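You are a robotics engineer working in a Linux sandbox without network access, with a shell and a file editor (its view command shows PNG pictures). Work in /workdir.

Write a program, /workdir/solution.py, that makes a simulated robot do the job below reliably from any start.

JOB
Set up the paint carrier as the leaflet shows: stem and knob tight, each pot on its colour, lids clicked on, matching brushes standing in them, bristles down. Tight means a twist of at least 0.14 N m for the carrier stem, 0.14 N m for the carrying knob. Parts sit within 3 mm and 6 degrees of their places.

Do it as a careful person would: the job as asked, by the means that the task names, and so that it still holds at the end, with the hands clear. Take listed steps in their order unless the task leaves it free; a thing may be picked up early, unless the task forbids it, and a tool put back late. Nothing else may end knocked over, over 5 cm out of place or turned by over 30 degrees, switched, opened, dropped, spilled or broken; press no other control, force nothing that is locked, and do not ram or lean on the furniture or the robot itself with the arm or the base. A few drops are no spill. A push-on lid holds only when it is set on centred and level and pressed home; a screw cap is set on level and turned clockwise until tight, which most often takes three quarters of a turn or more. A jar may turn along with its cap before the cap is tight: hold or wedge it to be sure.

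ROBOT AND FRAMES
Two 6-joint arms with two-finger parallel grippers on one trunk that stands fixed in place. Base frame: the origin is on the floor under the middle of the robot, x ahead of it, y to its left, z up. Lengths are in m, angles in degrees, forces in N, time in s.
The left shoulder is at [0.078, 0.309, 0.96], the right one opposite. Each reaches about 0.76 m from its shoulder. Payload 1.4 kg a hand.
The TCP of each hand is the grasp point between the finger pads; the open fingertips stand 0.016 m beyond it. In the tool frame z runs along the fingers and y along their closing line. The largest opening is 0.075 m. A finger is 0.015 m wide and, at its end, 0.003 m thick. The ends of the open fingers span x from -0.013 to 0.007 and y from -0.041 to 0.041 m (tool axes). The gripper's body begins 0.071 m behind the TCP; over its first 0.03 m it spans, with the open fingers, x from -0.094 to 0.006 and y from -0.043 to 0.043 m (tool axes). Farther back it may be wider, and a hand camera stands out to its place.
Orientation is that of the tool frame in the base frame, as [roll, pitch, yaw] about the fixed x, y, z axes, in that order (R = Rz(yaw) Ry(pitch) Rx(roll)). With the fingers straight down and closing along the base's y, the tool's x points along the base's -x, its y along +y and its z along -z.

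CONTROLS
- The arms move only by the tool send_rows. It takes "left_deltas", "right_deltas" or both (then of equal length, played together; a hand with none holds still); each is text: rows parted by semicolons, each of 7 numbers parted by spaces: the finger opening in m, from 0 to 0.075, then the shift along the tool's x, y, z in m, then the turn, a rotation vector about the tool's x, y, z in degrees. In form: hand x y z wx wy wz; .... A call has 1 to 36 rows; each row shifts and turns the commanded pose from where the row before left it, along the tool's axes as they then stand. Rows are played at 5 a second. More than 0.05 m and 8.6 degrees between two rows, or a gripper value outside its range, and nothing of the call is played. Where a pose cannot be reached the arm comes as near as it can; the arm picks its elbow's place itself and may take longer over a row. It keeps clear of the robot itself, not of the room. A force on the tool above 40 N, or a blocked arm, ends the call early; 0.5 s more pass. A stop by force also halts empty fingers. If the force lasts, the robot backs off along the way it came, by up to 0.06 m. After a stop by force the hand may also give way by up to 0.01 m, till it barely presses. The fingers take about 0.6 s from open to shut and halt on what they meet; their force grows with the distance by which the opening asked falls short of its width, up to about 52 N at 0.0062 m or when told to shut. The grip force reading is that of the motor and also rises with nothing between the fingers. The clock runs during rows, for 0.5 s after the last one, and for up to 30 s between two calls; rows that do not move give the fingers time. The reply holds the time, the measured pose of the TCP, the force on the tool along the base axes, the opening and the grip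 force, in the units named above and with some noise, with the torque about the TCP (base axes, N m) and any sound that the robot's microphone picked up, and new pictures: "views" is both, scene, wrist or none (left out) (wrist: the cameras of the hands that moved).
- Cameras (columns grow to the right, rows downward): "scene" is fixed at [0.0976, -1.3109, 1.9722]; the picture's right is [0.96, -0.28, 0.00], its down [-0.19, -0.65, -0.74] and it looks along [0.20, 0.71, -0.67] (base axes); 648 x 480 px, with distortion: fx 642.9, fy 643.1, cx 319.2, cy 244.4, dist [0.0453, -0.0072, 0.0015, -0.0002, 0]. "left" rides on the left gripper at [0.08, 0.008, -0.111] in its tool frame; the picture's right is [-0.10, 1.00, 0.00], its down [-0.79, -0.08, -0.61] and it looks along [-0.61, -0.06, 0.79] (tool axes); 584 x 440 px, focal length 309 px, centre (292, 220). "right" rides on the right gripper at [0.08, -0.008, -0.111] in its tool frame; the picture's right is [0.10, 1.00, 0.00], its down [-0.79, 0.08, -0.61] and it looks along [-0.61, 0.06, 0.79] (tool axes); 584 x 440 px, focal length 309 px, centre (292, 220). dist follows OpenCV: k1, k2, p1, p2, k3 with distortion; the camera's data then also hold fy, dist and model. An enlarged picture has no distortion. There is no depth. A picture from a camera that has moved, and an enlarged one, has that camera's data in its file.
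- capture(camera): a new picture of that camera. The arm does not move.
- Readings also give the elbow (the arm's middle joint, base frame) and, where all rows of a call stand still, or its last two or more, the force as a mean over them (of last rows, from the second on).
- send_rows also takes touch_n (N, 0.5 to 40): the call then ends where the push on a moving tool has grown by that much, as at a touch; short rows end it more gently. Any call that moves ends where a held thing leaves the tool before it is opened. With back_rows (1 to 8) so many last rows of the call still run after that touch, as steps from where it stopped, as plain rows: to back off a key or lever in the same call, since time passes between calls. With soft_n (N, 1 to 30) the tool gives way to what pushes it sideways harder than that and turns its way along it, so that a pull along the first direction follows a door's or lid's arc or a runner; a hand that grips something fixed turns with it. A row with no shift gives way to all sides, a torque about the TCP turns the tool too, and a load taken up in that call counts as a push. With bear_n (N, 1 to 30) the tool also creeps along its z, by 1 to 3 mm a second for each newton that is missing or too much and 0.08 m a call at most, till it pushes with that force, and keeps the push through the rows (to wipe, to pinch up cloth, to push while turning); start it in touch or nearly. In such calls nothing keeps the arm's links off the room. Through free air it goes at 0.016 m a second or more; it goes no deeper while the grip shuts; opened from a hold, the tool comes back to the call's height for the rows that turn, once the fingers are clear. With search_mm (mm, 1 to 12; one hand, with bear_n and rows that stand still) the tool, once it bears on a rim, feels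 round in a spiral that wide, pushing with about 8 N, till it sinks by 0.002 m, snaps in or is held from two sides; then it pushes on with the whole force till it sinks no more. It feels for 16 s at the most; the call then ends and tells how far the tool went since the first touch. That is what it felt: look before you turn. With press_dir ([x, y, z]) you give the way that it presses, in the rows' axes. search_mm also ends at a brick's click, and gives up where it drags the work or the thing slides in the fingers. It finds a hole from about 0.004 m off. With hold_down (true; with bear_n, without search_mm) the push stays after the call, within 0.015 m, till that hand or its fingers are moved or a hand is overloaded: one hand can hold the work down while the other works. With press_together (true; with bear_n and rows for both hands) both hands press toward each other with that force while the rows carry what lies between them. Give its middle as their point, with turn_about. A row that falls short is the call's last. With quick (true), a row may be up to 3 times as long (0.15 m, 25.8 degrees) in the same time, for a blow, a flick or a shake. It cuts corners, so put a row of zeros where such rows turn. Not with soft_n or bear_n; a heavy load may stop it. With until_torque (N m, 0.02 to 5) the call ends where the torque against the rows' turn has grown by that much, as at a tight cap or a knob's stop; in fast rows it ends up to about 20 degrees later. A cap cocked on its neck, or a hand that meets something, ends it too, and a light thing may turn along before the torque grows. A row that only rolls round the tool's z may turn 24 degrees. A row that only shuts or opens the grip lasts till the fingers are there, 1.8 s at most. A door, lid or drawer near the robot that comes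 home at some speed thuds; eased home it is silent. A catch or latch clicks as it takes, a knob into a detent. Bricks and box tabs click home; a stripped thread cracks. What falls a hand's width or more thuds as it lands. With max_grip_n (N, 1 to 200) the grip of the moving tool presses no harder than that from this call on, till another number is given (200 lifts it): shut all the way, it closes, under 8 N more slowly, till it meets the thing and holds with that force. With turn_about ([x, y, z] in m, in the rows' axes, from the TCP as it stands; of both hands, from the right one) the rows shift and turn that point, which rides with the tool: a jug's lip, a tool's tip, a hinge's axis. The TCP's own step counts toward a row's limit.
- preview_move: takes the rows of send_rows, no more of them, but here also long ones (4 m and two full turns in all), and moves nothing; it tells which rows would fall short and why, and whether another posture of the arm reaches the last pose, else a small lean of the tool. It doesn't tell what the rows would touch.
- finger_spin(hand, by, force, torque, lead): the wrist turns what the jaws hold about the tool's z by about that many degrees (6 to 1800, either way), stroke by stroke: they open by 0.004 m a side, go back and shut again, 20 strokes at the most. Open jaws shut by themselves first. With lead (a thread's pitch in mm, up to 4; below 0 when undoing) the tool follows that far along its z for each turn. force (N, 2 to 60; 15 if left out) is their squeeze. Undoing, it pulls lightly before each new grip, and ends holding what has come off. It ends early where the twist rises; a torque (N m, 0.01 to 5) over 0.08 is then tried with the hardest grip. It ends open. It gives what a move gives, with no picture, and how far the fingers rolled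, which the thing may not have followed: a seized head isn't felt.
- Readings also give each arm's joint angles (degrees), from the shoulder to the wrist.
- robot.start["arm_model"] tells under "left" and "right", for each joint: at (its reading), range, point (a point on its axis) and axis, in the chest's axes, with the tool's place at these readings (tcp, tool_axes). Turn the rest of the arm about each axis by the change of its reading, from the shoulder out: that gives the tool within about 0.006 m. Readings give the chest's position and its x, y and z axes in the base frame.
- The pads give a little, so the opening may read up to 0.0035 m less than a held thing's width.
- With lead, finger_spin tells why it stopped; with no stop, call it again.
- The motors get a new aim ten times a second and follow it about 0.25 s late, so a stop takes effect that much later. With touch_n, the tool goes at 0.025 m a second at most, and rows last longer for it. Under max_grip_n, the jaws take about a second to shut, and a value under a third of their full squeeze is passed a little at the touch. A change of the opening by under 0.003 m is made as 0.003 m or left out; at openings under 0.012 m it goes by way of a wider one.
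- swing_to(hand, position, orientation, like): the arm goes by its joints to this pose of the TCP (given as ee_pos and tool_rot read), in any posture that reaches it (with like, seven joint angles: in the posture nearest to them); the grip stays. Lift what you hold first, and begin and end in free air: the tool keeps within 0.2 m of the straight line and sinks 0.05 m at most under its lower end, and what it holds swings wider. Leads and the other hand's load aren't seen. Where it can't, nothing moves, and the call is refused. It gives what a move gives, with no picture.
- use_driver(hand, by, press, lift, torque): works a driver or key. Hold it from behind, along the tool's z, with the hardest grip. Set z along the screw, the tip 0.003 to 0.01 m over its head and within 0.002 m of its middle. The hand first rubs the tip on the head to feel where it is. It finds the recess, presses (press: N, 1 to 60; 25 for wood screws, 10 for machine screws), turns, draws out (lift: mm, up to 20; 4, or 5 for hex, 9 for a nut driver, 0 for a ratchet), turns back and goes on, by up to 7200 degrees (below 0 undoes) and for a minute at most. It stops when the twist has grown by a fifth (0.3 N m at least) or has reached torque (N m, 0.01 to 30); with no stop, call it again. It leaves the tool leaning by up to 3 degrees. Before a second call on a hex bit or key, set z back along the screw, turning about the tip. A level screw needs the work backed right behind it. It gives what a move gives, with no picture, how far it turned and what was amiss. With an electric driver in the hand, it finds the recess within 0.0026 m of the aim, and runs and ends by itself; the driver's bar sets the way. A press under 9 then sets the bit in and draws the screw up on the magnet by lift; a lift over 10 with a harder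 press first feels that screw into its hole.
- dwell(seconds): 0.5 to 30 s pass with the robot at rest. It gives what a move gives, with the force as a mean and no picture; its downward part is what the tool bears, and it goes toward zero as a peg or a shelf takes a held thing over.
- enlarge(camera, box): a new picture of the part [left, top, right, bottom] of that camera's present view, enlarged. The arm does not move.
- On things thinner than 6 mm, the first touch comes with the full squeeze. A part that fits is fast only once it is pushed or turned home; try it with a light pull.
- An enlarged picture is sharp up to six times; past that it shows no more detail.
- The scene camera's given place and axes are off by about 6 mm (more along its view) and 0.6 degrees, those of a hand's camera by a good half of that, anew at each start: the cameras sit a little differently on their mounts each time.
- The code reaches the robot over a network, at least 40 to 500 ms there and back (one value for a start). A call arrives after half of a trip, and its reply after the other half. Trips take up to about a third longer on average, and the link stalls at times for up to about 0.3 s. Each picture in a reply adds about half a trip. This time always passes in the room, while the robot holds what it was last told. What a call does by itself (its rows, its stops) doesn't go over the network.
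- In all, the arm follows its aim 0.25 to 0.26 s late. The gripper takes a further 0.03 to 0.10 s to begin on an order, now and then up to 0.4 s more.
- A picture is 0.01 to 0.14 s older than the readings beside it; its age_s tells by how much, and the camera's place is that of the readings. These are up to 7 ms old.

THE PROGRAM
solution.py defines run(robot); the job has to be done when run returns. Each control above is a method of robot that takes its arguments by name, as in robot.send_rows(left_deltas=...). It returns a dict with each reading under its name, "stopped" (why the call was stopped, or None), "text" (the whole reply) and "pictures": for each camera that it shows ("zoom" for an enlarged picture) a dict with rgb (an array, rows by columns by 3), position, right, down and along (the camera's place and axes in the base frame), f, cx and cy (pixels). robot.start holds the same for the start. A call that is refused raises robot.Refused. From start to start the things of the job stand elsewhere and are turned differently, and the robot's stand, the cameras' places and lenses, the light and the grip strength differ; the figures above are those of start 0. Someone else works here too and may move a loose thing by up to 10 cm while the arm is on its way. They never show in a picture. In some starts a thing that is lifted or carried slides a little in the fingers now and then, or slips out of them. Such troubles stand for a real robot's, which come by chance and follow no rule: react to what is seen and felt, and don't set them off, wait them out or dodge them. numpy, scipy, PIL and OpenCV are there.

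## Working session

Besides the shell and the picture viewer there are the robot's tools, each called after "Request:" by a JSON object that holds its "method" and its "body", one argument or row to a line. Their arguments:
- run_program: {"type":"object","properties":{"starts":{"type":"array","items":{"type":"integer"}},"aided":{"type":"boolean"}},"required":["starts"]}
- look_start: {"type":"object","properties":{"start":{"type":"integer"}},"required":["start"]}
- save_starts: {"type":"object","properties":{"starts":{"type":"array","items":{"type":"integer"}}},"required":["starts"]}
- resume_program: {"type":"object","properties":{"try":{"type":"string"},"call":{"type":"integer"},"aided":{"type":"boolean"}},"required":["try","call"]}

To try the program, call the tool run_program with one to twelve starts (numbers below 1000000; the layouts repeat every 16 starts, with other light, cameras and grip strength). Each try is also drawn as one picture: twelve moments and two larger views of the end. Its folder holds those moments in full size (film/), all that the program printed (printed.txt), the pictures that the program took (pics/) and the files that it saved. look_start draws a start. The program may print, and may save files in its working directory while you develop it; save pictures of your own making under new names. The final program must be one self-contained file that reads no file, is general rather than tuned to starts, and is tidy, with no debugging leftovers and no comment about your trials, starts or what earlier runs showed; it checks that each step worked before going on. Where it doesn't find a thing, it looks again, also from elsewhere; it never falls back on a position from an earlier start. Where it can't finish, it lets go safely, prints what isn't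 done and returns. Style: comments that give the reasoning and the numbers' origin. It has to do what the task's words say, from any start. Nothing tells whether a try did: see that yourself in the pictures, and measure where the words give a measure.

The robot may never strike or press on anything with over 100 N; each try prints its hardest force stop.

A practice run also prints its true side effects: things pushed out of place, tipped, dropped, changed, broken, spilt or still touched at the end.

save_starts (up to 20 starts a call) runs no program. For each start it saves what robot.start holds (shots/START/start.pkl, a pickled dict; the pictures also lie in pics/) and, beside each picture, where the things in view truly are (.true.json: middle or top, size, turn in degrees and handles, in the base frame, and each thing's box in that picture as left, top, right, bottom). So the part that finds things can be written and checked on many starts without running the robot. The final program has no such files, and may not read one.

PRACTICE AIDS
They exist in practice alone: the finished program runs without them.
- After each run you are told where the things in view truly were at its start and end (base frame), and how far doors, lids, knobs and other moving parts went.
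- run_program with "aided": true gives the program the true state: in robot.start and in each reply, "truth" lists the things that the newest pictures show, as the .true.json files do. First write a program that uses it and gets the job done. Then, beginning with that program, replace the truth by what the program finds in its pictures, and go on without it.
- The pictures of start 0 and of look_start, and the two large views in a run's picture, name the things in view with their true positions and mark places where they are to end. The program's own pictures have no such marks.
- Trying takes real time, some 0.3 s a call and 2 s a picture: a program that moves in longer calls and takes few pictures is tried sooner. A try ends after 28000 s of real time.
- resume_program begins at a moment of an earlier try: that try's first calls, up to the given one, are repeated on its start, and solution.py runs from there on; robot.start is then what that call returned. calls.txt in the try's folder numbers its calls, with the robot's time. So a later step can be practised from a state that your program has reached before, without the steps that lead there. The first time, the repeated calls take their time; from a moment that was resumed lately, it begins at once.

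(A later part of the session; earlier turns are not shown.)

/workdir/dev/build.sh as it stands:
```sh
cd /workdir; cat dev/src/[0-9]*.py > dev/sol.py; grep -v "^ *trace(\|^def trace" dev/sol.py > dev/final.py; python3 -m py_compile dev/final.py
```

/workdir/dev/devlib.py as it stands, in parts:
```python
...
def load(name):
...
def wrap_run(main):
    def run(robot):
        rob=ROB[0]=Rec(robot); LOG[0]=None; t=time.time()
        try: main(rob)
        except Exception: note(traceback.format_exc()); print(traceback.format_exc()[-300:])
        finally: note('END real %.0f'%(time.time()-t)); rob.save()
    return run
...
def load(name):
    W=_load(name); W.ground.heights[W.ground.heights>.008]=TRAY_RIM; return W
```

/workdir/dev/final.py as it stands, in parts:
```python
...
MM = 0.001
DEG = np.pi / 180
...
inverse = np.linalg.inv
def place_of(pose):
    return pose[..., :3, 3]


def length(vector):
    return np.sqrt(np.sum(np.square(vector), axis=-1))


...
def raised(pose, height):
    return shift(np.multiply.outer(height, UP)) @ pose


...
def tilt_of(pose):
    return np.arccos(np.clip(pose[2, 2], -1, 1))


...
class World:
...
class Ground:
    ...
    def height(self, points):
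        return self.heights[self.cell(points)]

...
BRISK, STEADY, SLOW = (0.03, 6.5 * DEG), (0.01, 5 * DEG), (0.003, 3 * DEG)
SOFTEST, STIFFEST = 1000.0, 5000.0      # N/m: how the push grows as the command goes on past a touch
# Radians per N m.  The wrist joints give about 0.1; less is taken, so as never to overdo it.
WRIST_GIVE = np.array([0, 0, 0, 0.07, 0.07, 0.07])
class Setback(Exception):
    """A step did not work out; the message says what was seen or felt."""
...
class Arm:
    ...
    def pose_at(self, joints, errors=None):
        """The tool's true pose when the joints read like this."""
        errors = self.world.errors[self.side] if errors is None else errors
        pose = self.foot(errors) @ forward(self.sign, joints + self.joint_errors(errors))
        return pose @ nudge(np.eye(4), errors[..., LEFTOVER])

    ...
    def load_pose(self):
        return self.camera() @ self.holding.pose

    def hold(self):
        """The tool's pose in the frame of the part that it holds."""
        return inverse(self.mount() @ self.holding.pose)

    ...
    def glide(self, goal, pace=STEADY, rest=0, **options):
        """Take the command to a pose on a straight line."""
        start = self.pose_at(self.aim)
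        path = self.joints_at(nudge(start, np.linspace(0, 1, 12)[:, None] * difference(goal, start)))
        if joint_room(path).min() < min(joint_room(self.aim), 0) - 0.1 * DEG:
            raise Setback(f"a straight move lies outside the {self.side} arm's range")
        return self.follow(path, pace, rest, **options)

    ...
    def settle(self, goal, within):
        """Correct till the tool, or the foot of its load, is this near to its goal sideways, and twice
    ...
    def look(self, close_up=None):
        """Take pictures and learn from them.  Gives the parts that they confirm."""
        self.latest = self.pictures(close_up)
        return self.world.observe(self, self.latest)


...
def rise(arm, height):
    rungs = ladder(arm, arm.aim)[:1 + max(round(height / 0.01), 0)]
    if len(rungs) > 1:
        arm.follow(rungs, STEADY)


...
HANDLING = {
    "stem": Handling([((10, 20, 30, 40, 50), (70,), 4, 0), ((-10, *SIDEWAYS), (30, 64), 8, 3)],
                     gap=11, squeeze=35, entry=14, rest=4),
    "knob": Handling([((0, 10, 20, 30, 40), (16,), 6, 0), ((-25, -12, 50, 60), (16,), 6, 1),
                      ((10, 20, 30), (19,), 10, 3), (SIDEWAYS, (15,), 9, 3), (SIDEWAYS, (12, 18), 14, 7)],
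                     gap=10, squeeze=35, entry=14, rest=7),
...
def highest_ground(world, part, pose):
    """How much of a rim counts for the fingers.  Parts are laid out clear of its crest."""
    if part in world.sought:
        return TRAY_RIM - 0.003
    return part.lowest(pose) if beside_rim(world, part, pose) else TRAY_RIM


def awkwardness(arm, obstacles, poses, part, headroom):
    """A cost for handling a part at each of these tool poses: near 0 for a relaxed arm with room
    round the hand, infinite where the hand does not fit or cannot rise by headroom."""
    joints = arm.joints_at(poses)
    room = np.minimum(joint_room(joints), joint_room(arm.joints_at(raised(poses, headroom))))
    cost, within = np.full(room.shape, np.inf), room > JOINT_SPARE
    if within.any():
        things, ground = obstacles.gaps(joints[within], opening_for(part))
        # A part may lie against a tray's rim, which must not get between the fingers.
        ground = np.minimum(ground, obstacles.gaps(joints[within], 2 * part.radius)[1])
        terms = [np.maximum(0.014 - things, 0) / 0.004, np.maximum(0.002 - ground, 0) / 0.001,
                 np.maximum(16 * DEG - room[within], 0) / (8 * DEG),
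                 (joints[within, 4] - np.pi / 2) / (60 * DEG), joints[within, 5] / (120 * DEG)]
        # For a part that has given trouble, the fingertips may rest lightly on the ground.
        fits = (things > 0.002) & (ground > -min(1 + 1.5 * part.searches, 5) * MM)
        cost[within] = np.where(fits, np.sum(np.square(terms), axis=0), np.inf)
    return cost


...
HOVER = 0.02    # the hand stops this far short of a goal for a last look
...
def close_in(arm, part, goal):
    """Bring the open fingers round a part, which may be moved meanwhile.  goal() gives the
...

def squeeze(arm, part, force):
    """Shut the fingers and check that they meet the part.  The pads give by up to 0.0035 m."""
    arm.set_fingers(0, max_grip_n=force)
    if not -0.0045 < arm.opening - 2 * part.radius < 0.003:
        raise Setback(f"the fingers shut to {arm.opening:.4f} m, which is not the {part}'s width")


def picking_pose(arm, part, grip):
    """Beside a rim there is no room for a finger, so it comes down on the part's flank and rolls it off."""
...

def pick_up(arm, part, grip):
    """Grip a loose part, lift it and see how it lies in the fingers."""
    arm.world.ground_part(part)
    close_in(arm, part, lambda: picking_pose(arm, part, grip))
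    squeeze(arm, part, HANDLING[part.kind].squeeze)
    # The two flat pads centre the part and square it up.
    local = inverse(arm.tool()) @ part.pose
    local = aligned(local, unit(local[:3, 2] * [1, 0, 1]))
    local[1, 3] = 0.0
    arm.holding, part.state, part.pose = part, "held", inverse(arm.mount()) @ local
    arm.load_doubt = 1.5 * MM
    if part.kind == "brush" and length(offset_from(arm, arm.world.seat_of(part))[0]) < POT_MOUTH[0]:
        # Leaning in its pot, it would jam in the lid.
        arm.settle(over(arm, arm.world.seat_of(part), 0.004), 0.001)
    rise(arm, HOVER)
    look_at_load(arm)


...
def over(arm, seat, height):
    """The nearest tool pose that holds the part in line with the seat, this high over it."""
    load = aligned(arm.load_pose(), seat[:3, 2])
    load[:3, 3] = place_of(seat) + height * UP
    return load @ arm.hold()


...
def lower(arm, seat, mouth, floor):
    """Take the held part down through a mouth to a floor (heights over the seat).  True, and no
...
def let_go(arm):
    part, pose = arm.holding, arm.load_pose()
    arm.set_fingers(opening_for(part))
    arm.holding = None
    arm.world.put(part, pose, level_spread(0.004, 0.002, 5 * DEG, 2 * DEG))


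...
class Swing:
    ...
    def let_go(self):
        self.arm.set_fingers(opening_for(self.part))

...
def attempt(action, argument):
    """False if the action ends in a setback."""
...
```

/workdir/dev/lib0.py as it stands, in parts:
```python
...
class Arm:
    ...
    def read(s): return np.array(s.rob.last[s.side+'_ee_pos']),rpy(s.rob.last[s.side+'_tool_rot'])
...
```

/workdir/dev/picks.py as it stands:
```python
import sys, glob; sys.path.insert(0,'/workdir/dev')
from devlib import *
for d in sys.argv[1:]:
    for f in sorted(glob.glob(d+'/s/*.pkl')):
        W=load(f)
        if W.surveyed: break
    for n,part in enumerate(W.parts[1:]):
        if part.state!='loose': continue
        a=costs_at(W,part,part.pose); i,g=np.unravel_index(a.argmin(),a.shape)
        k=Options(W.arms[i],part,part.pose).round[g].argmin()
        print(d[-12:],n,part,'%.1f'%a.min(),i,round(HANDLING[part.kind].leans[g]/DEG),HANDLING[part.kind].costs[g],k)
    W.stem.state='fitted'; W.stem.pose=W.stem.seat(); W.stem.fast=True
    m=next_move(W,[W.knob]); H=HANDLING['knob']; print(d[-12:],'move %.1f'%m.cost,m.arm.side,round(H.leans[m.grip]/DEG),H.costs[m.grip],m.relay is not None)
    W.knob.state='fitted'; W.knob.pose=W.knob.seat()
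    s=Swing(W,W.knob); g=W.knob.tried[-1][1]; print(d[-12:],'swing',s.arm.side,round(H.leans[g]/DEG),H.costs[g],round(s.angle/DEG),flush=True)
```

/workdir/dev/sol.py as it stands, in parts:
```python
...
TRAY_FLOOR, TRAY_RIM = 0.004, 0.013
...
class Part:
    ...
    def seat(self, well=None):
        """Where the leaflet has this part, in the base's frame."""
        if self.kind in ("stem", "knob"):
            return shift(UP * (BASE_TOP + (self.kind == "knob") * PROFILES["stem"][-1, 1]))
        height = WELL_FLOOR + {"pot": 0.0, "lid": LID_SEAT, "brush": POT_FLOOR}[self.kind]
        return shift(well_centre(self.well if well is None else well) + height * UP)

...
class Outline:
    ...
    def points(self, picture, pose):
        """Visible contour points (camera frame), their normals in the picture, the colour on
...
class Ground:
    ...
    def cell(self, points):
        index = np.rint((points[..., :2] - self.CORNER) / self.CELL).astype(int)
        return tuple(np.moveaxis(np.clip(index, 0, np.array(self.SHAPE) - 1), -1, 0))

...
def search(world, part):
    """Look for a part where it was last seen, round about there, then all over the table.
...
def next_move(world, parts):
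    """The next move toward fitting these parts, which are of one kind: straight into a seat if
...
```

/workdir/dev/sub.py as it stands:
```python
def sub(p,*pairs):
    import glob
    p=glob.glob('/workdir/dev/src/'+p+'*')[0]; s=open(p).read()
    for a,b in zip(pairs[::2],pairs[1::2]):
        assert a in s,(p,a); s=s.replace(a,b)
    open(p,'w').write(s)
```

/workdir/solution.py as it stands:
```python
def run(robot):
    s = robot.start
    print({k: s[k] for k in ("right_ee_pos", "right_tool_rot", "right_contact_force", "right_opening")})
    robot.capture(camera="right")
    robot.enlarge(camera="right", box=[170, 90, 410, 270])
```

```bash
cd /workdir; cp dev/good_047.py solution.py; python - <<'E'
import cv2,numpy as np,glob
ims=[cv2.resize(cv2.imread(sorted(glob.glob(f'runs/{r}_start251/pics/*zoom.png'))[-1]),(640,480)) for r in('048','049')]
cv2.imwrite('dev/m.png',np.hstack(ims))
E
sed -n '/    def correct/,/    def set_fingers/p' solution.py | head -70; sed -n '/^def hand_balls/,/^def /p' solution.py; sed -n 136,146p solution.py; grep -n "settle(" solution.py; sed -n '/def ground_part/,/    def /p' solution.py
```

```text
    def correct(self, goal, pace=STEADY, rest=0, **options):
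        """Move the command by what the tool still lacks to a pose, which takes out the trailing."""
        return self.glide(nudge(self.pose_at(self.aim), difference(goal, self.tool())), pace, rest, **options)

    def settle(self, goal, within):
        """Correct till the tool, or the foot of its load, is this near to its goal sideways, and twice
        that in height.  The soft joints overshoot a small step, so each is 0.6 of what is lacking."""
        for _ in range(6):
            lack = difference(goal, self.tool())
            gap = lack[3:] if self.holding is None else place_of(goal @ inverse(self.hold()) - self.load_pose())
            if max(length(gap[:2]), abs(gap[2]) / 2) < within and length(lack[:3]) < 1 * DEG:
                break
            if length(lack[3:]) > 0.005 or length(lack[:3]) > 3 * DEG:
                self.correct(goal, rest=1)
            else:
                self.play([self.joints_at(nudge(self.pose_at(self.aim), 0.6 * lack))], rest=2)

    def set_fingers(self, opening, **options):
def hand_balls(sign, opening):
    """The hand as balls (x, y, z, radius) in the tool frame: fingers, body, camera."""
    balls = []
    for z in np.array([14.5, 8, 1, -7, -16, -26, -37, -49, -62]) * MM:
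        front, thick = finger_section(z)
        count = 2 + int((FINGER_BACK - front - thick) / max(0.8 * thick, 0.008))
        for x in np.linspace(FINGER_BACK - 0.4 * thick, front + 0.5 * thick, count):
            balls += [(x, way * (opening + thick) / 2, z, thick / 2) for way in (1, -1)]
    balls += [(x, y, -0.079, 0.011) for x in np.linspace(-0.086, -0.002, 5)
              for y in np.linspace(-0.035, 0.035, 5)]
    balls += [(-0.044, 0, z, 0.032) for z in (-0.11, -0.135, -0.16, -0.185)]
    balls += [(x, 0.008 * sign, -0.122, 0.009) for x in (0.0, 0.02, 0.04, 0.06)]
    balls += [(-0.080, 0, -0.098, 0.018), (0.087, 0.009 * sign, -0.120, 0.018)]
    return np.array(balls)


def link_balls(sign, joints):
# Two ranges are cut short.  The elbow is straight at 14 degrees, where forces reckoned from the
# motors mean nothing, and at either end of the fifth joint its two neighbours fall in line.
JOINT_LOW = np.array([-148, -88, 27, -88, 11, -118]) * DEG
JOINT_HIGH = np.array([173, 118, 175, 88, 169, 118]) * DEG

# A finger from tip to root: tool z, tool x of its front edge, thickness.
FINGER = np.array([[16, -6, 3], [0, -19, 6], [-20, -35, 11], [-42, -56, 19], [-52, -75, 24],
                   [-58, -96, 24], [-70, -96, 24]]) * MM
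FINGER_BACK = 0.007
WIDE_OPEN = 0.075
BAR_POSE, BAR_SIZE = shift([0.0, 0.0, 0.845]), (0.32, 0.92, 0.07)
1273:    def settle(self, goal, within):
1996:    arm.settle(world.pose_of(part) @ local, 0.001)
2028:        arm.settle(over(arm, arm.world.seat_of(part), 0.004), 0.001)
2075:        arm.settle(over(arm, shift(aside) @ world.seat_of(part), HANDLING[part.kind].entry + 0.006), 0.7 * MM)
2137:        arm.settle(over(arm, world.seat_of(part), 0.004), 0.001)
2176:    arm.settle(raised(world.pose_of(lid) @ local, 0.004), 0.001)
2207:        arm.settle(over(arm, pose, 0.006), 0.002)
2267:            arm.settle(self.tool(goal), 0.0015)
    def ground_part(self, part):
        """Kalman update with the fact that a loose part rests on the table or on a tray."""
        lowest, floor = part.lowest(part.pose), self.ground.height(part.middle(part.pose))
        link = np.eye(len(self.spread))[[self.slot[part].stop - 1]]
        if floor < TRAY_RIM and lowest - floor < 0.7 * TRAY_FLOOR:
            self.update(link, np.array([floor - lowest]), np.array([[(0.3 * MM) ** 2]]))

    def update(self, link, surprise, noise):
```

View /workdir/dev/m.png

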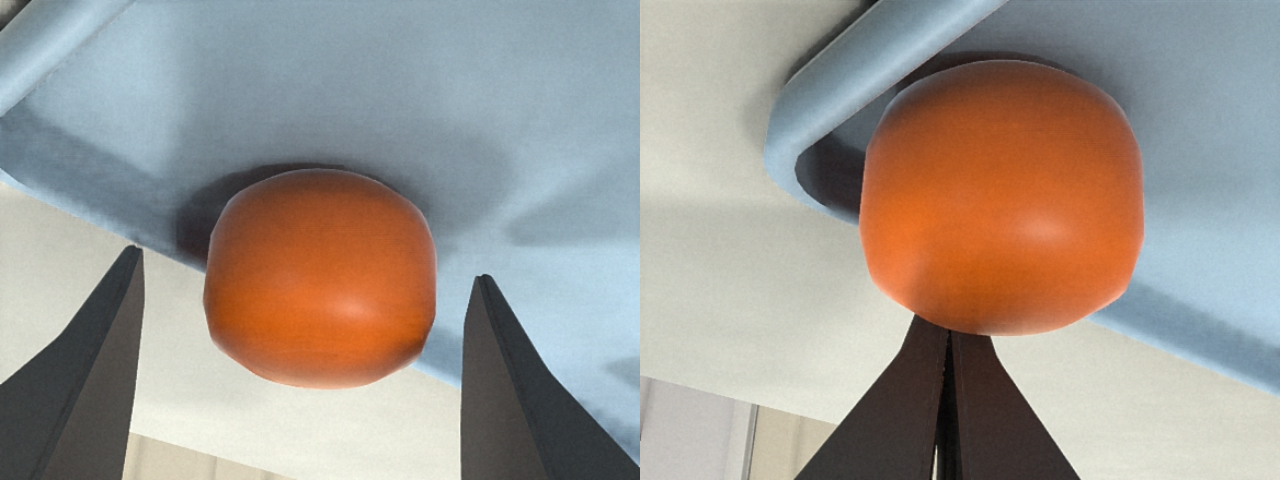

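```bash
cd /workdir; cmp solution.py dev/good_047.py && echo restored; sed -n 1,70p dev/devlib.py; sed -n '/    def play/,/    def correct/p' solution.py
```

```text
restored
import sys,pickle,time,traceback,os,copy,zlib,glob; sys.path.insert(0,'/workdir/dev')
import sol
from sol import *
np.set_printoptions(linewidth=200,suppress=True,precision=2)
LOG=[None]; ROB=[None]
class Rec:
    def __init__(s,robot):
        s.r=robot; s.start=robot.start; s.log=[('start',{},s.strip(robot.start))]; s.Refused=robot.Refused; s.last=robot.start
        for d in 'pws': os.makedirs(d,exist_ok=True)
    def strip(s,r): return {k:v for k,v in r.items() if k!='pictures'}
    def __getattr__(s,n):
        def f(**k):
            r=getattr(s.r,n)(**k)
            if r.get('pictures'): pickle.dump({c:{**p,'rgb':cv2.imencode('.png',p['rgb'],[cv2.IMWRITE_PNG_COMPRESSION,1])[1]} for c,p in r['pictures'].items()},open('p/%04d.pkl'%len(s.log),'wb'))
            s.log.append((n,k,s.strip(r)))
            if 'left_ee_pos' in r or 'right_ee_pos' in r: s.last={**s.last,**r}
            return r
        return f
    def save(s): pickle.dump(s.log,open('log.pkl','wb'))
def shots(run,n): return {c:{**p,'rgb':cv2.imdecode(p['rgb'],1)} for c,p in pickle.load(open(run+'/p/%04d.pkl'%n,'rb')).items()}
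def note(*a):
    r=ROB[0]
    if r is None: return print(*a)
    if LOG[0] is None: LOG[0]=open('notes.txt','w')
    print('[%d %.0fs]'%(len(r.log)-1,r.last.get('time',0)),*a,file=LOG[0]); LOG[0].flush()
def draw(W,arm,pic):
    im=np.clip(pic.rgb[...,::-1]*255,0,255).astype(np.uint8).copy()
    for p in W.parts:
        if p.state=='loose' or p.state=='fitted' and p.kind=='brush': T=inverse(arm.camera())@W.pose_of(p); o=W.outline(arm,W.members(p))
        elif p is arm.holding: T=p.pose; o=Outline([(p,np.eye(4))],[],True)
        else: continue
        if T[2,3]<-0.1 or length(T[:3,3])>0.7: continue
        for u in pic.project(o.points(pic,T)[0]): cv2.circle(im,(int(u[0]*16),int(u[1]*16)),10,(0,0,255) if p.misses else (255,0,255) if p.state=='held' else (255,255,0),-1,cv2.LINE_AA,4)
    return im
def dump(W,name):
    keep=[(a.robot,getattr(a,'latest',None)) for a in W.arms]; pts=W.ground.points; W.ground.points=None
    for a in W.arms: a.robot=a.latest=None
    open(name,'wb').write(zlib.compress(pickle.dumps(W),1)); W.ground.points=pts
    for a,k in zip(W.arms,keep): a.robot,a.latest=k
def load(name):
    b=open(name,'rb').read(); W=pickle.loads(zlib.decompress(b) if b[0]==0x78 else b); W.ground.points=Ground().points
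    for p in W.parts:
        for k,v in Part(p.kind,p.colour).__dict__.items():
            if not hasattr(p,k) or k in('radius','height'): setattr(p,k,v)
    for k,v in World().__dict__.items():
        if not hasattr(W,k): setattr(W,k,v)
    W.sought=set(W.sought)
    for a in W.arms: a.__dict__.setdefault('heard',''); a.__dict__.setdefault('calibrated',len(W.sought)>1); a.__dict__.setdefault('casts',[np.array([1.005,1,.95])]*12); a.__dict__.setdefault('load_doubt',.0003)
    return W
_look=Arm.look
def look(self,close_up=None):
    n=len(ROB[0].log); dump(self.world,'w/%04d.pkl'%n)
    t=time.process_time(); seen=_look(self,close_up); W=self.world; lost=[str(p) for p in W.parts if p.state=='lost']
    note('look',n,self.side,'%.2f'%(time.process_time()-t),'seen',len(seen),'base' if W.base in seen else '','LOAD-UNSEEN' if self.holding is not None and self.holding not in seen else '',('lost',lost if len(lost)<3 else len(lost)) if lost else '',[str(p) for p in W.parts if p.misses] or '')
    return seen
Arm.look=look
USUAL=('_ee_pos','_tool_rot','_force','force','_torque','_opening','angles','_elbow','z of','position','axes','time','text','pictures','truth','real','so far')
def extra(r): return {k:v for k,v in r.items() if not k.endswith(USUAL) and v and not k.startswith('stopped ')}
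_send=Arm.send
def send(self,path,options):
    try: return _send(self,path,options)
    finally:
        r=ROB[0].log[-1][2]
        if extra(r): note('   !',extra(r))
Arm.send=send
def wrap_run(main):
    def run(robot):
        rob=ROB[0]=Rec(robot); LOG[0]=None; t=time.time()
        try: main(rob)
        except Exception: note(traceback.format_exc()); print(traceback.format_exc()[-300:])
    def play(self, path=(), rest=0, **options):
        """Command these joint angles, one a row, then rest for some rows.  Gives the reply."""
        path = [self.aim, *path]
        path += path[-1:] * rest
        for first in range(0, len(path) - 1, MOST_ROWS):
            reply = self.send(np.array(path[first:first + MOST_ROWS + 1]), options)
            if reply["stopped"]:
                break
        return reply

    def send(self, path, options):
        poses = forward(self.sign, path)
        steps = difference(inverse(poses[:-1]) @ poses[1:], np.eye(4))
        rows = "; ".join(" ".join(f"{value:.6f}" for value in (self.grip, *step[3:], *step[:3] / DEG))
                         for step in steps)
        before = self.read
        try:
            reply = self.robot.send_rows(**{self.side + "_deltas": rows}, **options)
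        except self.robot.Refused as refusal:
            raise Setback(f"a move was refused: {refusal}") from None
        self.heard += str(reply.get("heard", ""))
        for arm in self.world.arms:
            arm.take_readings(reply)
        for step in np.diff(path, axis=0) + (self.read - before - path[-1] + path[0]) / len(steps):
            self.slack = np.clip(self.slack + step / PLAY_BY_TRAVEL.max(), -1, 1)
        self.aim = path[-1]
        fell_short = any("out of reach" in key for key in reply)
        if fell_short or reply["stopped"]:
            self.aim = self.read
        elif "bear_n" in options:
            # The robot has crept down by itself; the push tells how deep the command now lies.
            sunk = poses[-1, 2, 3] - forward(self.sign, self.read)[2, 3] + 2 * self.force[2] / (SOFTEST + STIFFEST)
            self.aim = joints_for(self.sign, raised(poses[-1], -sunk))
        if reply["stopped"]:
            raise Stopped(reply["stopped"])
        if fell_short and np.ptp(path, axis=0).any():
            raise Setback(f"the {self.side} arm could not reach a pose")
        return reply

    def follow(self, path, pace, rest=0, **options):
        """Command a dense path of joint angles at a pace, with a gentle start and end."""
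        steps = difference(forward(self.sign, path[1:]), forward(self.sign, path[:-1]))
        effort = np.max([length(steps[:, 3:]) / pace[0], length(steps[:, :3]) / pace[1],
                         np.abs(np.diff(path, axis=0)).max(axis=1) / (1.5 * pace[1])], axis=0)
        along = np.r_[0, np.cumsum(effort + 1e-9)]
        count = np.arange(int(np.ceil(min(along[-1] + 2, 3 * along[-1]))))
        stations = np.cumsum(np.minimum(np.minimum(count, count[::-1]) + 1, 3))
        stations = stations * along[-1] / stations[-1]
        rows = np.column_stack([np.interp(stations, along, column) for column in path.T])
        return self.play(rows, rest, **options)

    def glide(self, goal, pace=STEADY, rest=0, **options):
        """Take the command to a pose on a straight line."""
        start = self.pose_at(self.aim)
        path = self.joints_at(nudge(start, np.linspace(0, 1, 12)[:, None] * difference(goal, start)))
        if joint_room(path).min() < min(joint_room(self.aim), 0) - 0.1 * DEG:
            raise Setback(f"a straight move lies outside the {self.side} arm's range")
        return self.follow(path, pace, rest, **options)

    def correct(self, goal, pace=STEADY, rest=0, **options):
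```

```bash
cd /workdir; cat > dev/bearing.py <<'E'
# upward force on the open hand between hover and squeeze, for every pick
import sys,glob,pickle,re,numpy as np,collections
rows=[]
for d in sorted(sum((glob.glob(f'runs/{r}_start*') for r in sys.argv[1:]),[])):
    log=pickle.load(open(d+'/log.pkl','rb'))
    marks=[(int(m[1]),m[2]) for l in open(d+'/notes.txt') if (m:=re.match(r'\[(\d+) \d+s\] ((?:MOVE|SETBACK).*)',l))]
    for (n,t),(e,_) in zip(marks,marks[1:]+[(len(log),'')]):
        if not t.startswith('MOVE') or 'turn 0.0' not in t: continue
        side='left' if ' left ' in t else 'right'; kind=re.search('stem|knob|pot|lid|brush',t)[0]
        sq=[i for i in range(n+1,min(e+1,len(log))) if 'max_grip_n' in log[i][1] and side+'_deltas' in log[i][1] and float(log[i][1][side+'_deltas'].split()[0])==0]
        if not sq: continue
        caps=[i for i in range(n,sq[0]) if log[i][0]=='capture']
        if len(caps)<2: continue
        F=lambda i:log[i][2][side+'_contact_force'][2]
        hover=F(caps[-2]-1); seq=[F(i) for i in range(caps[-2],sq[0]) if log[i][0]=='send_rows']
        rows.append((d[5:],kind,n,hover,seq,F(sq[0])))
print(len(rows))
for k in 'stem knob pot lid brush'.split():
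    r=[x for x in rows if x[1]==k]
    print(k,len(r),'hover',np.percentile([x[3] for x in r],[0,5,50,95,100]).round(1),'last',np.percentile([x[4][-1] for x in r],[0,5,50,95,99,100]).round(1),'max',np.percentile([max(x[4]) for x in r],[50,95,99,100]).round(1))
for x in rows:
    if max(x[4])>6: print(x)
E
python dev/bearing.py 043 044 045
```

```text
623
stem 37 hover [-0.3  0.1  1.2  1.9  2.1] last [-0.5 -0.3  0.6  1.3  1.4  1.4] max [1.2 1.5 1.7 1.7]
knob 37 hover [-1.4 -1.1 -0.2  1.1  1.3] last [-1.1 -0.6  0.8  3.7 21.5 30.2] max [ 1.1  4.9 21.7 30.6]
pot 186 hover [-1.6 -1.1  0.3  1.6  2.5] last [-1.6 -0.5  0.6  1.6  2.   2.2] max [1.1 1.9 2.  2.5]
lid 181 hover [-1.4 -0.7  0.7  1.7  2.2] last [-1.6 -0.6  0.8  1.6  2.8  6.3] max [1.3 2.  3.  6.5]
brush 182 hover [-1.3 -0.7  1.   2.   3. ] last [-1.1 -0.4  0.9  2.   2.3  2.6] max [1.3 2.1 2.4 2.6]
('043_start200', 'lid', 758, -0.7, [0.6, 3.3, 1.6, 6.5, 2.3, 4.5, 6.3], 7.4)
('043_start204', 'knob', 187, -0.9, [0.7, 16.3, 23.6, 26.9, 29.3, 30.6, 30.2], 30.3)
```

```bash
cd /workdir; sed -i "s/    log=pickle.load/    if not glob.glob(d+'\/log.pkl') or not glob.glob(d+'\/notes.txt'): continue\n    log=pickle.load/" dev/bearing.py; python dev/bearing.py $(seq -f %03g 25 42) 2>&1 | cut -c1-200 | tail -32
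```

```text
576
stem 52 hover [-1.6 -0.8  0.8  1.9  2.3] last [-1.6 -0.8  0.6  1.6  5.2  8.8] max [1.  2.  5.7 8.8]
knob 47 hover [-1.9 -1.3  0.1  1.4  1.6] last [-1.8 -0.8  1.  12.7 24.9 30.5] max [ 1.5 12.7 26.2 30.5]
pot 169 hover [-1.6 -0.9  0.4  1.7  2.1] last [-1.4 -0.8  0.4  1.6  2.   2.2] max [1.  1.9 2.2 2.6]
lid 156 hover [-1.5 -0.7  0.8  1.8  2.1] last [-1.5 -0.8  0.8  1.7  2.1  2.2] max [1.3 2.1 2.3 2.5]
brush 152 hover [-1.7 -0.7  0.9  1.9  2.7] last [-1.6 -0.9  0.6  2.4  6.2 12.7] max [ 1.4  2.4  7.3 13.2]
('027_start10', 'brush', 994, 2.2, [1.9, 2.3, 5.3, 5.3, 7.9, 3.4, 5.8], 6.9)
('030_start11', 'knob', 166, -1.2, [1.3, 10.1, 15.8], 11.6)
('038_start0', 'stem', 232, 0.0, [-0.1, 5.4, 6.2, 7.5, 8.5, 8.8], 3.3)
('038_start12', 'knob', 210, -1.0, [2.3, 12.3, 20.2, 24.7, 29.0, 29.5, 30.5], 28.6)
('038_start9', 'knob', 215, 0.3, [2.6, 11.7, 14.9, 16.4, 19.8, 21.1, 18.4], 5.9)
('038_start9', 'brush', 1583, 0.3, [0.5, 6.7], 3.2)
('042_start7', 'brush', 168, -0.3, [1.2, 6.0, 8.2, 8.9, 9.8, 13.2, 12.7], 15.4)
```

```bash
cd /workdir; python - <<'E'
import sys,glob; sys.path.insert(0,'/workdir/dev')
from sub import sub
def where(t): return [p for p in glob.glob('/workdir/dev/src/*.py') if t in open(p).read()][0].split('/')[-1][:-3]
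sub(where('def awkwardness'),'((10, 20, 30), (19,), 10, 3)','((10, 20, 30), (21,), 10, 3)',
'''Parts are laid out clear of its crest."""
    if part in world.sought:
''','''Parts that do not roll are laid out clear of its crest."""
    if part in world.sought and part is not world.knob:
''')
sub(where('def settle'),'''        that in height.  The soft joints overshoot a small step, so each is 0.6 of what is lacking."""
''','''        that in height, or till it comes down on something.  The soft joints overshoot a small step,
        so each is 0.6 of what is lacking."""
''','''and length(lack[:3]) < 1 * DEG:
                break
''','''and length(lack[:3]) < 1 * DEG:
                break
            if self.force[2] > 2 * TOUCH and lack[5] < 0:
                break
''','''# Radians per N m.  The wrist''','''TOUCH = 5.0                             # N upward; in free air the joints' friction feigns up to 3
# Radians per N m.  The wrist''')
sub(where('def pick_up'),'''def squeeze(arm, part, force):''','''def ease_off(arm):
    """Lift a finger that has come down on a tray's rim, since it would drag the tray along as it shuts."""
    for _ in range(6):
        if arm.force[2] < TOUCH:
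            return
        arm.glide(raised(arm.pose_at(arm.aim), 0.003), SLOW, rest=2)
    raise Setback(f"the {arm.side} hand bears on something")


def squeeze(arm, part, force):''','''    close_in(arm, part, lambda: picking_pose(arm, part, grip))
''','''    close_in(arm, part, lambda: picking_pose(arm, part, grip))
    # A lying stem or brush is so low that the fingertips have to go right down to the ground.
    if part.kind not in ("stem", "brush"):
        ease_off(arm)
''')
E
sh dev/build.sh; awk 'length>120' dev/final.py; grep -n "TOUCH" dev/final.py
R="$(ls -d runs/044_start2{00,12,13,14,15,16,18,20,21,22} runs/045_start*)"; python dev/picks.py $R > /tmp/after.txt; diff /tmp/before.txt /tmp/after.txt | grep '^[<>]' | grep -v " 1 knob"
cat > solution.py <<'E'
import sys; sys.path.insert(0,'/workdir/dev')
from devlib import *
def main(robot):
    W=World(); W.arms=[Arm(robot,s,W) for s in ("right","left")]
    for _ in range(3):
        if not W.surveyed: attempt(advance,W)
    k=W.knob; H=HANDLING['knob']; home=k.pose.copy(); real=sol.highest_ground
    # planned high grips, then low grips planned blind to the rim so that a finger lands on it
    for g,blind in ((11,0),(9,0),(10,0),(3,1),(2,1),(4,1)):
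        sol.highest_ground=(lambda *a:0.004) if blind else real
        arm=W.arms[0]; n=len(robot.log)
        try:
            pick_up(arm,k,H.grips[g])
            F=[l[2]['right_contact_force'][2] for l in robot.log[n:] if l[0]=='send_rows']
            print(round(H.leans[g]/DEG),'blind' if blind else 'high','maxF',max(F),'F',F[-3:-1],'open %.4f'%arm.opening,'foot',(place_of(inverse(arm.hold()))/MM).round(0),'tilt %.0f'%(tilt_of(arm.load_pose())/DEG))
            arm.settle(over(arm,home,0.004),0.001); lower(arm,home,0.0,0.0); let_go(arm); rise(arm,HOVER); arm.look()
        except Setback as e:
            print(round(H.leans[g]/DEG),blind,e); attempt(free_hand,arm)
    rise(W.arms[0],0.06)
run=wrap_run(main)
E
```

```text
1121:TOUCH = 5.0                             # N upward; in free air the joints' friction feigns up to 3
1283:            if self.force[2] > 2 * TOUCH and lack[5] < 0:
2006:        if arm.force[2] < TOUCH:
< 044_start220 move 0.4 right 20 0.0 False
> 044_start220 move 3.2 right 20 3.0 False
< 045_start217 move 1.0 right 20 0.0 False
> 045_start217 move 1.1 right 20 0.0 False
< 045_start219 move 1.2 right 30 0.0 False
> 045_start219 move 1.4 right 30 0.0 False
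< 045_start228 move 5.3 right -25 1.0 False
> 045_start228 move 5.4 right -25 1.0 False
```

Request:
{"method": "run_program", "body": {
  "starts": [251,236,249,204]
}}

```text
start 251: the program ran to its end; ended at 280 s after 149 calls; force stops 0; side effects: none; picture: runs/050_start251/film.png
truly, at the start (base frame, m): carrier base middle [0.498, -0.008, 0.761], turned -105.0 degrees; red pot middle [0.558, 0.402, 0.771], turned 105.0 degrees; red stubby brush middle [0.554, -0.254, 0.756], turned -88.0 degrees; yellow pot middle [0.493, 0.231, 0.771], turned -89.0 degrees; yellow stubby brush middle [0.557, -0.35, 0.756], turned -88.0 degrees; green pot middle [0.562, 0.286, 0.771], turned -159.0 degrees; green stubby brush middle [0.552, -0.207, 0.756], turned -88.0 degrees; blue pot middle [0.489, 0.403, 0.771], turned -89.0 degrees; blue stubby brush middle [0.555, -0.302, 0.756], turned -88.0 degrees; purple pot middle [0.566, 0.21, 0.771], turned 14.0 degrees; purple stubby brush middle [0.559, -0.398, 0.756], turned -88.0 degrees; funnel lid middle [0.384, 0.4, 0.752], turned 91.0 degrees; funnel lid middle [0.386, 0.314, 0.752], turned 91.0 degrees; funnel lid middle [0.388, 0.228, 0.752], turned 91.0 degrees; funnel lid middle [0.391, -0.222, 0.752], turned 92.0 degrees; funnel lid middle [0.394, -0.308, 0.752], turned 92.0 degrees
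truly, at the end (base frame, m): carrier base middle [0.498, -0.008, 0.761], turned -105.0 degrees; red pot middle [0.558, 0.402, 0.771], turned 105.0 degrees; red stubby brush middle [0.557, -0.251, 0.756], turned -89.0 degrees; yellow pot middle [0.493, 0.231, 0.771], turned -89.0 degrees; yellow stubby brush middle [0.559, -0.347, 0.756], turned -89.0 degrees; green pot middle [0.562, 0.286, 0.771], turned -159.0 degrees; green stubby brush middle [0.555, -0.203, 0.756], turned -89.0 degrees; blue pot middle [0.489, 0.403, 0.771], turned -89.0 degrees; blue stubby brush middle [0.558, -0.299, 0.756], turned -89.0 degrees; purple pot middle [0.566, 0.21, 0.771], turned 14.0 degrees; purple stubby brush middle [0.56, -0.395, 0.756], turned -89.0 degrees; funnel lid middle [0.384, 0.4, 0.752], turned 91.0 degrees; funnel lid middle [0.386, 0.314, 0.752], turned 91.0 degrees; funnel lid middle [0.388, 0.228, 0.752], turned 91.0 degrees; funnel lid middle [0.395, -0.217, 0.752], turned 91.0 degrees; funnel lid middle [0.397, -0.303, 0.752], turned 91.0 degrees
30 high maxF 2.2 F [1.0, 0.9] open 0.0390 foot [ 9. -0. 27.] tilt 0
10 high maxF 1.3 F [1.3, 1.1] open 0.0384 foot [ 4. -0. 32.] tilt 2
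20 high maxF 1.8 F [1.3, 0.8] open 0.0387 foot [ 8. -0. 29.] tilt 2
30 1 the fingers shut to 0.0442 m, which is not the knob's width
20 1 the fingers shut to 0.0454 m, which is not the knob's width
40 1 the knob is not seen between the fingers

start 236: the program ran to its end; ended at 301 s after 199 calls; force stops 0; side effects: none; picture: runs/050_start236/film.png
truly, at the start (base frame, m): carrier base middle [0.513, -0.118, 0.761], turned 18.0 degrees; red pot middle [0.563, 0.273, 0.771], turned -158.0 degrees; red stubby brush middle [0.558, -0.375, 0.756], turned -93.0 degrees; yellow pot middle [0.483, 0.098, 0.771], turned -91.0 degrees; yellow stubby brush middle [0.553, -0.471, 0.756], turned -93.0 degrees; green pot middle [0.559, 0.127, 0.771], turned 38.0 degrees; green stubby brush middle [0.56, -0.327, 0.756], turned -93.0 degrees; blue pot middle [0.485, 0.27, 0.771], turned -91.0 degrees; blue stubby brush middle [0.555, -0.423, 0.756], turned -93.0 degrees; purple pot middle [0.709, 0.206, 0.767], turned 53.0 degrees; purple stubby brush middle [0.55, -0.519, 0.756], turned -93.0 degrees; funnel lid middle [0.38, 0.271, 0.752], turned 89.0 degrees; funnel lid middle [0.379, 0.185, 0.752], turned 89.0 degrees; funnel lid middle [0.378, 0.099, 0.752], turned 89.0 degrees; funnel lid middle [0.399, -0.329, 0.752], turned 87.0 degrees; funnel lid middle [0.425, -0.429, 0.752], turned -166.0 degrees
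truly, at the end (base frame, m): carrier base middle [0.513, -0.118, 0.761], turned 18.0 degrees; red pot middle [0.563, 0.273, 0.771], turned -158.0 degrees; red stubby brush middle [0.556, -0.38, 0.756], turned -93.0 degrees; yellow stubby brush middle [0.551, -0.476, 0.756], turned -93.0 degrees; green pot middle [0.559, 0.127, 0.771], turned 38.0 degrees; green stubby brush middle [0.558, -0.332, 0.756], turned -93.0 degrees; blue stubby brush middle [0.553, -0.428, 0.756], turned -93.0 degrees; purple pot middle [0.709, 0.206, 0.767], turned 53.0 degrees; purple stubby brush middle [0.549, -0.524, 0.756], turned -93.0 degrees; funnel lid middle [0.38, 0.271, 0.752], turned 89.0 degrees; funnel lid middle [0.379, 0.185, 0.752], turned 89.0 degrees; funnel lid middle [0.378, 0.099, 0.752], turned 89.0 degrees; funnel lid middle [0.397, -0.333, 0.752], turned 87.0 degrees; funnel lid middle [0.423, -0.434, 0.752], turned -166.0 degrees; carrying knob middle [0.355, -0.532, 0.759], turned -165.0 degrees; carrier tray middle [0.493, -0.425, 0.748], turned -93.0 degrees
30 high maxF 1.0 F [0.2, -0.7] open 0.0389 foot [11. -0. 28.] tilt 0
10 high maxF 2.3 F [1.2, 2.3] open 0.0389 foot [ 4. -0. 31.] tilt 1
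20 high maxF 1.3 F [1.3, 0.6] open 0.0389 foot [ 8. -0. 29.] tilt 1
30 blind maxF 12.6 F [0.3, 1.0] open 0.0392 foot [ 8. -0. 22.] tilt 2
20 blind maxF 16.3 F [1.3, 1.3] open 0.0385 foot [ 8. -0. 25.] tilt 1
40 blind maxF 4.3 F [-0.4, 4.3] open 0.0389 foot [20.  1. 12.] tilt 6

start 249: the program ran to its end; ended at 246 s after 190 calls; force stops 0; side effects: none; picture: runs/050_start249/film.png
truly, at the start (base frame, m): carrier base middle [0.472, 0.01, 0.761], turned -79.0 degrees; red pot middle [0.561, 0.381, 0.771], turned 160.0 degrees; red stubby brush middle [0.545, -0.255, 0.756], turned -86.0 degrees; yellow pot middle [0.478, 0.221, 0.771], turned -92.0 degrees; yellow stubby brush middle [0.553, -0.351, 0.756], turned -86.0 degrees; green pot middle [0.7, 0.312, 0.767], turned 50.0 degrees; green stubby brush middle [0.542, -0.207, 0.756], turned -86.0 degrees; blue pot middle [0.484, 0.393, 0.771], turned -92.0 degrees; blue stubby brush middle [0.549, -0.303, 0.756], turned -86.0 degrees; purple pot middle [0.56, 0.207, 0.771], turned -7.0 degrees; purple stubby brush middle [0.556, -0.399, 0.756], turned -86.0 degrees; funnel lid middle [0.379, 0.397, 0.752], turned 88.0 degrees; funnel lid middle [0.376, 0.311, 0.752], turned 88.0 degrees; funnel lid middle [0.373, 0.225, 0.752], turned 88.0 degrees; funnel lid middle [0.382, -0.229, 0.752], turned 94.0 degrees; funnel lid middle [0.364, -0.32, 0.752], turned -53.0 degrees
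truly, at the end (base frame, m): carrier base middle [0.472, 0.01, 0.761], turned -79.0 degrees; red pot middle [0.561, 0.381, 0.771], turned 160.0 degrees; red stubby brush middle [0.538, -0.27, 0.756], turned -83.0 degrees; yellow pot middle [0.478, 0.221, 0.771], turned -92.0 degrees; yellow stubby brush middle [0.548, -0.366, 0.756], turned -83.0 degrees; green pot middle [0.7, 0.312, 0.767], turned 50.0 degrees; green stubby brush middle [0.533, -0.223, 0.756], turned -83.0 degrees; blue pot middle [0.484, 0.393, 0.771], turned -92.0 degrees; blue stubby brush middle [0.543, -0.318, 0.756], turned -83.0 degrees; purple pot middle [0.56, 0.207, 0.771], turned -7.0 degrees; purple stubby brush middle [0.554, -0.413, 0.756], turned -83.0 degrees; funnel lid middle [0.379, 0.397, 0.752], turned 88.0 degrees; funnel lid middle [0.376, 0.311, 0.752], turned 88.0 degrees; funnel lid middle [0.373, 0.225, 0.752], turned 88.0 degrees; funnel lid middle [0.359, -0.34, 0.752], turned -51.0 degrees; carrier stem middle [0.481, 0.307, 0.793], turned 88.0 degrees
30 high maxF 1.7 F [1.0, -1.0] open 0.0388 foot [ 9.  0. 26.] tilt 1
10 high maxF 1.7 F [0.1, 1.7] open 0.0388 foot [ 4.  0. 29.] tilt 1
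20 high maxF 1.8 F [1.8, -0.7] open 0.0388 foot [ 8.  1. 28.] tilt 2
30 blind maxF 16.3 F [1.6, 0.6] open 0.0392 foot [11.  0. 23.] tilt 4
20 blind maxF 17.7 F [5.0, -0.2] open 0.0388 foot [ 6.  1. 24.] tilt 2
40 blind maxF 3.8 F [1.7, 0.1] open 0.0388 foot [ 8.  0. 17.] tilt 2

start 204: the program ran to its end; ended at 259 s after 204 calls; force stops 0; side effects: none; picture: runs/050_start204/film.png
truly, at the start (base frame, m): carrier base middle [0.513, -0.118, 0.761], turned 18.0 degrees; red pot middle [0.563, 0.273, 0.771], turned -158.0 degrees; red stubby brush middle [0.558, -0.375, 0.756], turned -93.0 degrees; yellow pot middle [0.483, 0.098, 0.771], turned -91.0 degrees; yellow stubby brush middle [0.553, -0.471, 0.756], turned -93.0 degrees; green pot middle [0.559, 0.127, 0.771], turned 38.0 degrees; green stubby brush middle [0.561, -0.327, 0.756], turned -93.0 degrees; blue pot middle [0.485, 0.27, 0.771], turned -91.0 degrees; blue stubby brush middle [0.555, -0.423, 0.756], turned -93.0 degrees; purple pot middle [0.709, 0.206, 0.767], turned 53.0 degrees; purple stubby brush middle [0.55, -0.519, 0.756], turned -93.0 degrees; funnel lid middle [0.38, 0.272, 0.752], turned 89.0 degrees; funnel lid middle [0.379, 0.186, 0.752], turned 89.0 degrees; funnel lid middle [0.378, 0.1, 0.752], turned 89.0 degrees; funnel lid middle [0.399, -0.328, 0.752], turned 87.0 degrees; funnel lid middle [0.425, -0.429, 0.752], turned -166.0 degrees
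truly, at the end (base frame, m): carrier base middle [0.513, -0.118, 0.761], turned 18.0 degrees; red pot middle [0.563, 0.273, 0.771], turned -158.0 degrees; red stubby brush middle [0.543, -0.381, 0.756], turned -94.0 degrees; yellow pot middle [0.483, 0.098, 0.771], turned -91.0 degrees; yellow stubby brush middle [0.537, -0.477, 0.756], turned -93.0 degrees; green pot middle [0.559, 0.127, 0.771], turned 38.0 degrees; green stubby brush middle [0.546, -0.333, 0.756], turned -93.0 degrees; blue pot middle [0.485, 0.27, 0.771], turned -91.0 degrees; blue stubby brush middle [0.54, -0.429, 0.756], turned -93.0 degrees; purple pot middle [0.709, 0.206, 0.767], turned 53.0 degrees; purple stubby brush middle [0.534, -0.525, 0.756], turned -93.0 degrees; funnel lid middle [0.38, 0.272, 0.752], turned 89.0 degrees; funnel lid middle [0.379, 0.186, 0.752], turned 89.0 degrees; funnel lid middle [0.378, 0.1, 0.752], turned 89.0 degrees; funnel lid middle [0.386, -0.331, 0.752], turned 86.0 degrees; funnel lid middle [0.41, -0.432, 0.752], turned -167.0 degrees
30 high maxF 1.8 F [1.0, 1.8] open 0.0389 foot [12. -1. 28.] tilt 1
10 high maxF 0.6 F [0.0, 0.5] open 0.0382 foot [ 3. -1. 29.] tilt 1
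20 high maxF 1.2 F [-0.9, -0.2] open 0.0389 foot [ 6. -1. 28.] tilt 2
30 blind maxF 10.0 F [5.6, 0.8] open 0.0391 foot [13. -1. 22.] tilt 2
20 blind maxF 17.9 F [3.0, 0.4] open 0.0386 foot [ 6. -1. 25.] tilt 1
40 blind maxF 9.3 F [4.8, 6.6] open 0.0384 foot [16. -0. 19.] tilt 9
```

```bash
cd /workdir; cp dev/good_047.py solution.py; python dev/picks.py runs/050_start* | grep move; cp dev/good_047.py dev/sol.py; echo "-- 047 source"; python dev/picks.py runs/050_start251 | grep move; sh dev/build.sh; cat > dev/rimcheck4.py <<'E'
import sys, glob, collections; sys.path.insert(0,'/workdir/dev')
from devlib import *
by=collections.defaultdict(list)
for d in sys.argv[1:]:
    for f in sorted(glob.glob(d+'/s/*.pkl'))+sorted(glob.glob(d+'/w/*.pkl')):
        W=load(f)
        if W.surveyed: break
    g=W.ground; p=place_of(W.knob.pose)
    out=g.points[(g.heights==0).ravel()]; rim=g.points[(g.heights==TRAY_RIM).ravel()]
    W.stem.state='fitted'; W.stem.pose=W.stem.seat(); W.stem.fast=True
    m=next_move(W,[W.knob])
    by[int(d.split('start')[1])%16].append('%.0f/%.0f%s'%(length((out-p)[:,:2]).min()/MM,g.even[g.cell(p)]/MM,'H' if HANDLING['knob'].costs[m.grip]==3 else ''))
for k in sorted(by): print(k,*by[k])
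E
python dev/rimcheck4.py runs/04[345]_start* runs/050_start*
```

```text
-- 047 source
0 51/25 54/30
1 71/45 71/45
2 67/45 67/45
3 87/60 89/65
4 52/30 51/25
5 64/41 65/41
6 63/40 62/35
7 49/25 47/25
8 62/35 54/30 53/30 57/30
9 45/20 49/25 48/25 48/25
10 57/30 53/29
11 43/20 43/20 43/20 43/20
12 28/5H 32/5H 32/5H 33/10H
13 67/40 67/40
14 54/30 50/25
15 75/50 74/50Traceback (most recent call last):
  File "/workdir/dev/picks.py", line 13, in <module>
    m=next_move(W,[W.knob]); H=HANDLING['knob']; print(d[-12:],'move %.1f'%m.cost,m.arm.side,round(H.leans[m.grip]/DEG),H.costs[m.grip],m.relay is not None)
  File "/workdir/dev/sol.py", line 2438, in next_move
    wells.sort(key=lambda well: -(world.base.pose @ sample.seat(well))[0, 3])
    ~~~~~~~~~~^^^^^^^^^^^^^^^^^^^^^^^^^^^^^^^^^^^^^^^^^^^^^^^^^^^^^^^^^^^^^^^
  File "/workdir/dev/sol.py", line 2438, in <lambda>
    wells.sort(key=lambda well: -(world.base.pose @ sample.seat(well))[0, 3])
                                  ~~~~~~~~~~~~~~~~^~~~~~~~~~~~~~~~~~~
ValueError: matmul: Input operand 0 does not have enough dimensions (has 0, gufunc core with signature (n?,k),(k,m?)->(n?,m?) requires 1)
Traceback (most recent call last):
  File "/workdir/dev/picks.py", line 13, in <module>
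    m=next_move(W,[W.knob]); H=HANDLING['knob']; print(d[-12:],'move %.1f'%m.cost,m.arm.side,round(H.leans[m.grip]/DEG),H.costs[m.grip],m.relay is not None)
  File "/workdir/dev/sol.py", line 2409, in next_move
    wells.sort(key=lambda well: -(world.base.pose @ sample.seat(well))[0, 3])
    ~~~~~~~~~~^^^^^^^^^^^^^^^^^^^^^^^^^^^^^^^^^^^^^^^^^^^^^^^^^^^^^^^^^^^^^^^
  File "/workdir/dev/sol.py", line 2409, in <lambda>
    wells.sort(key=lambda well: -(world.base.pose @ sample.seat(well))[0, 3])
                                  ~~~~~~~~~~~~~~~~^~~~~~~~~~~~~~~~~~~
ValueError: matmul: Input operand 0 does not have enough dimensions (has 0, gufunc core with signature (n?,k),(k,m?)->(n?,m?) requires 1)
```

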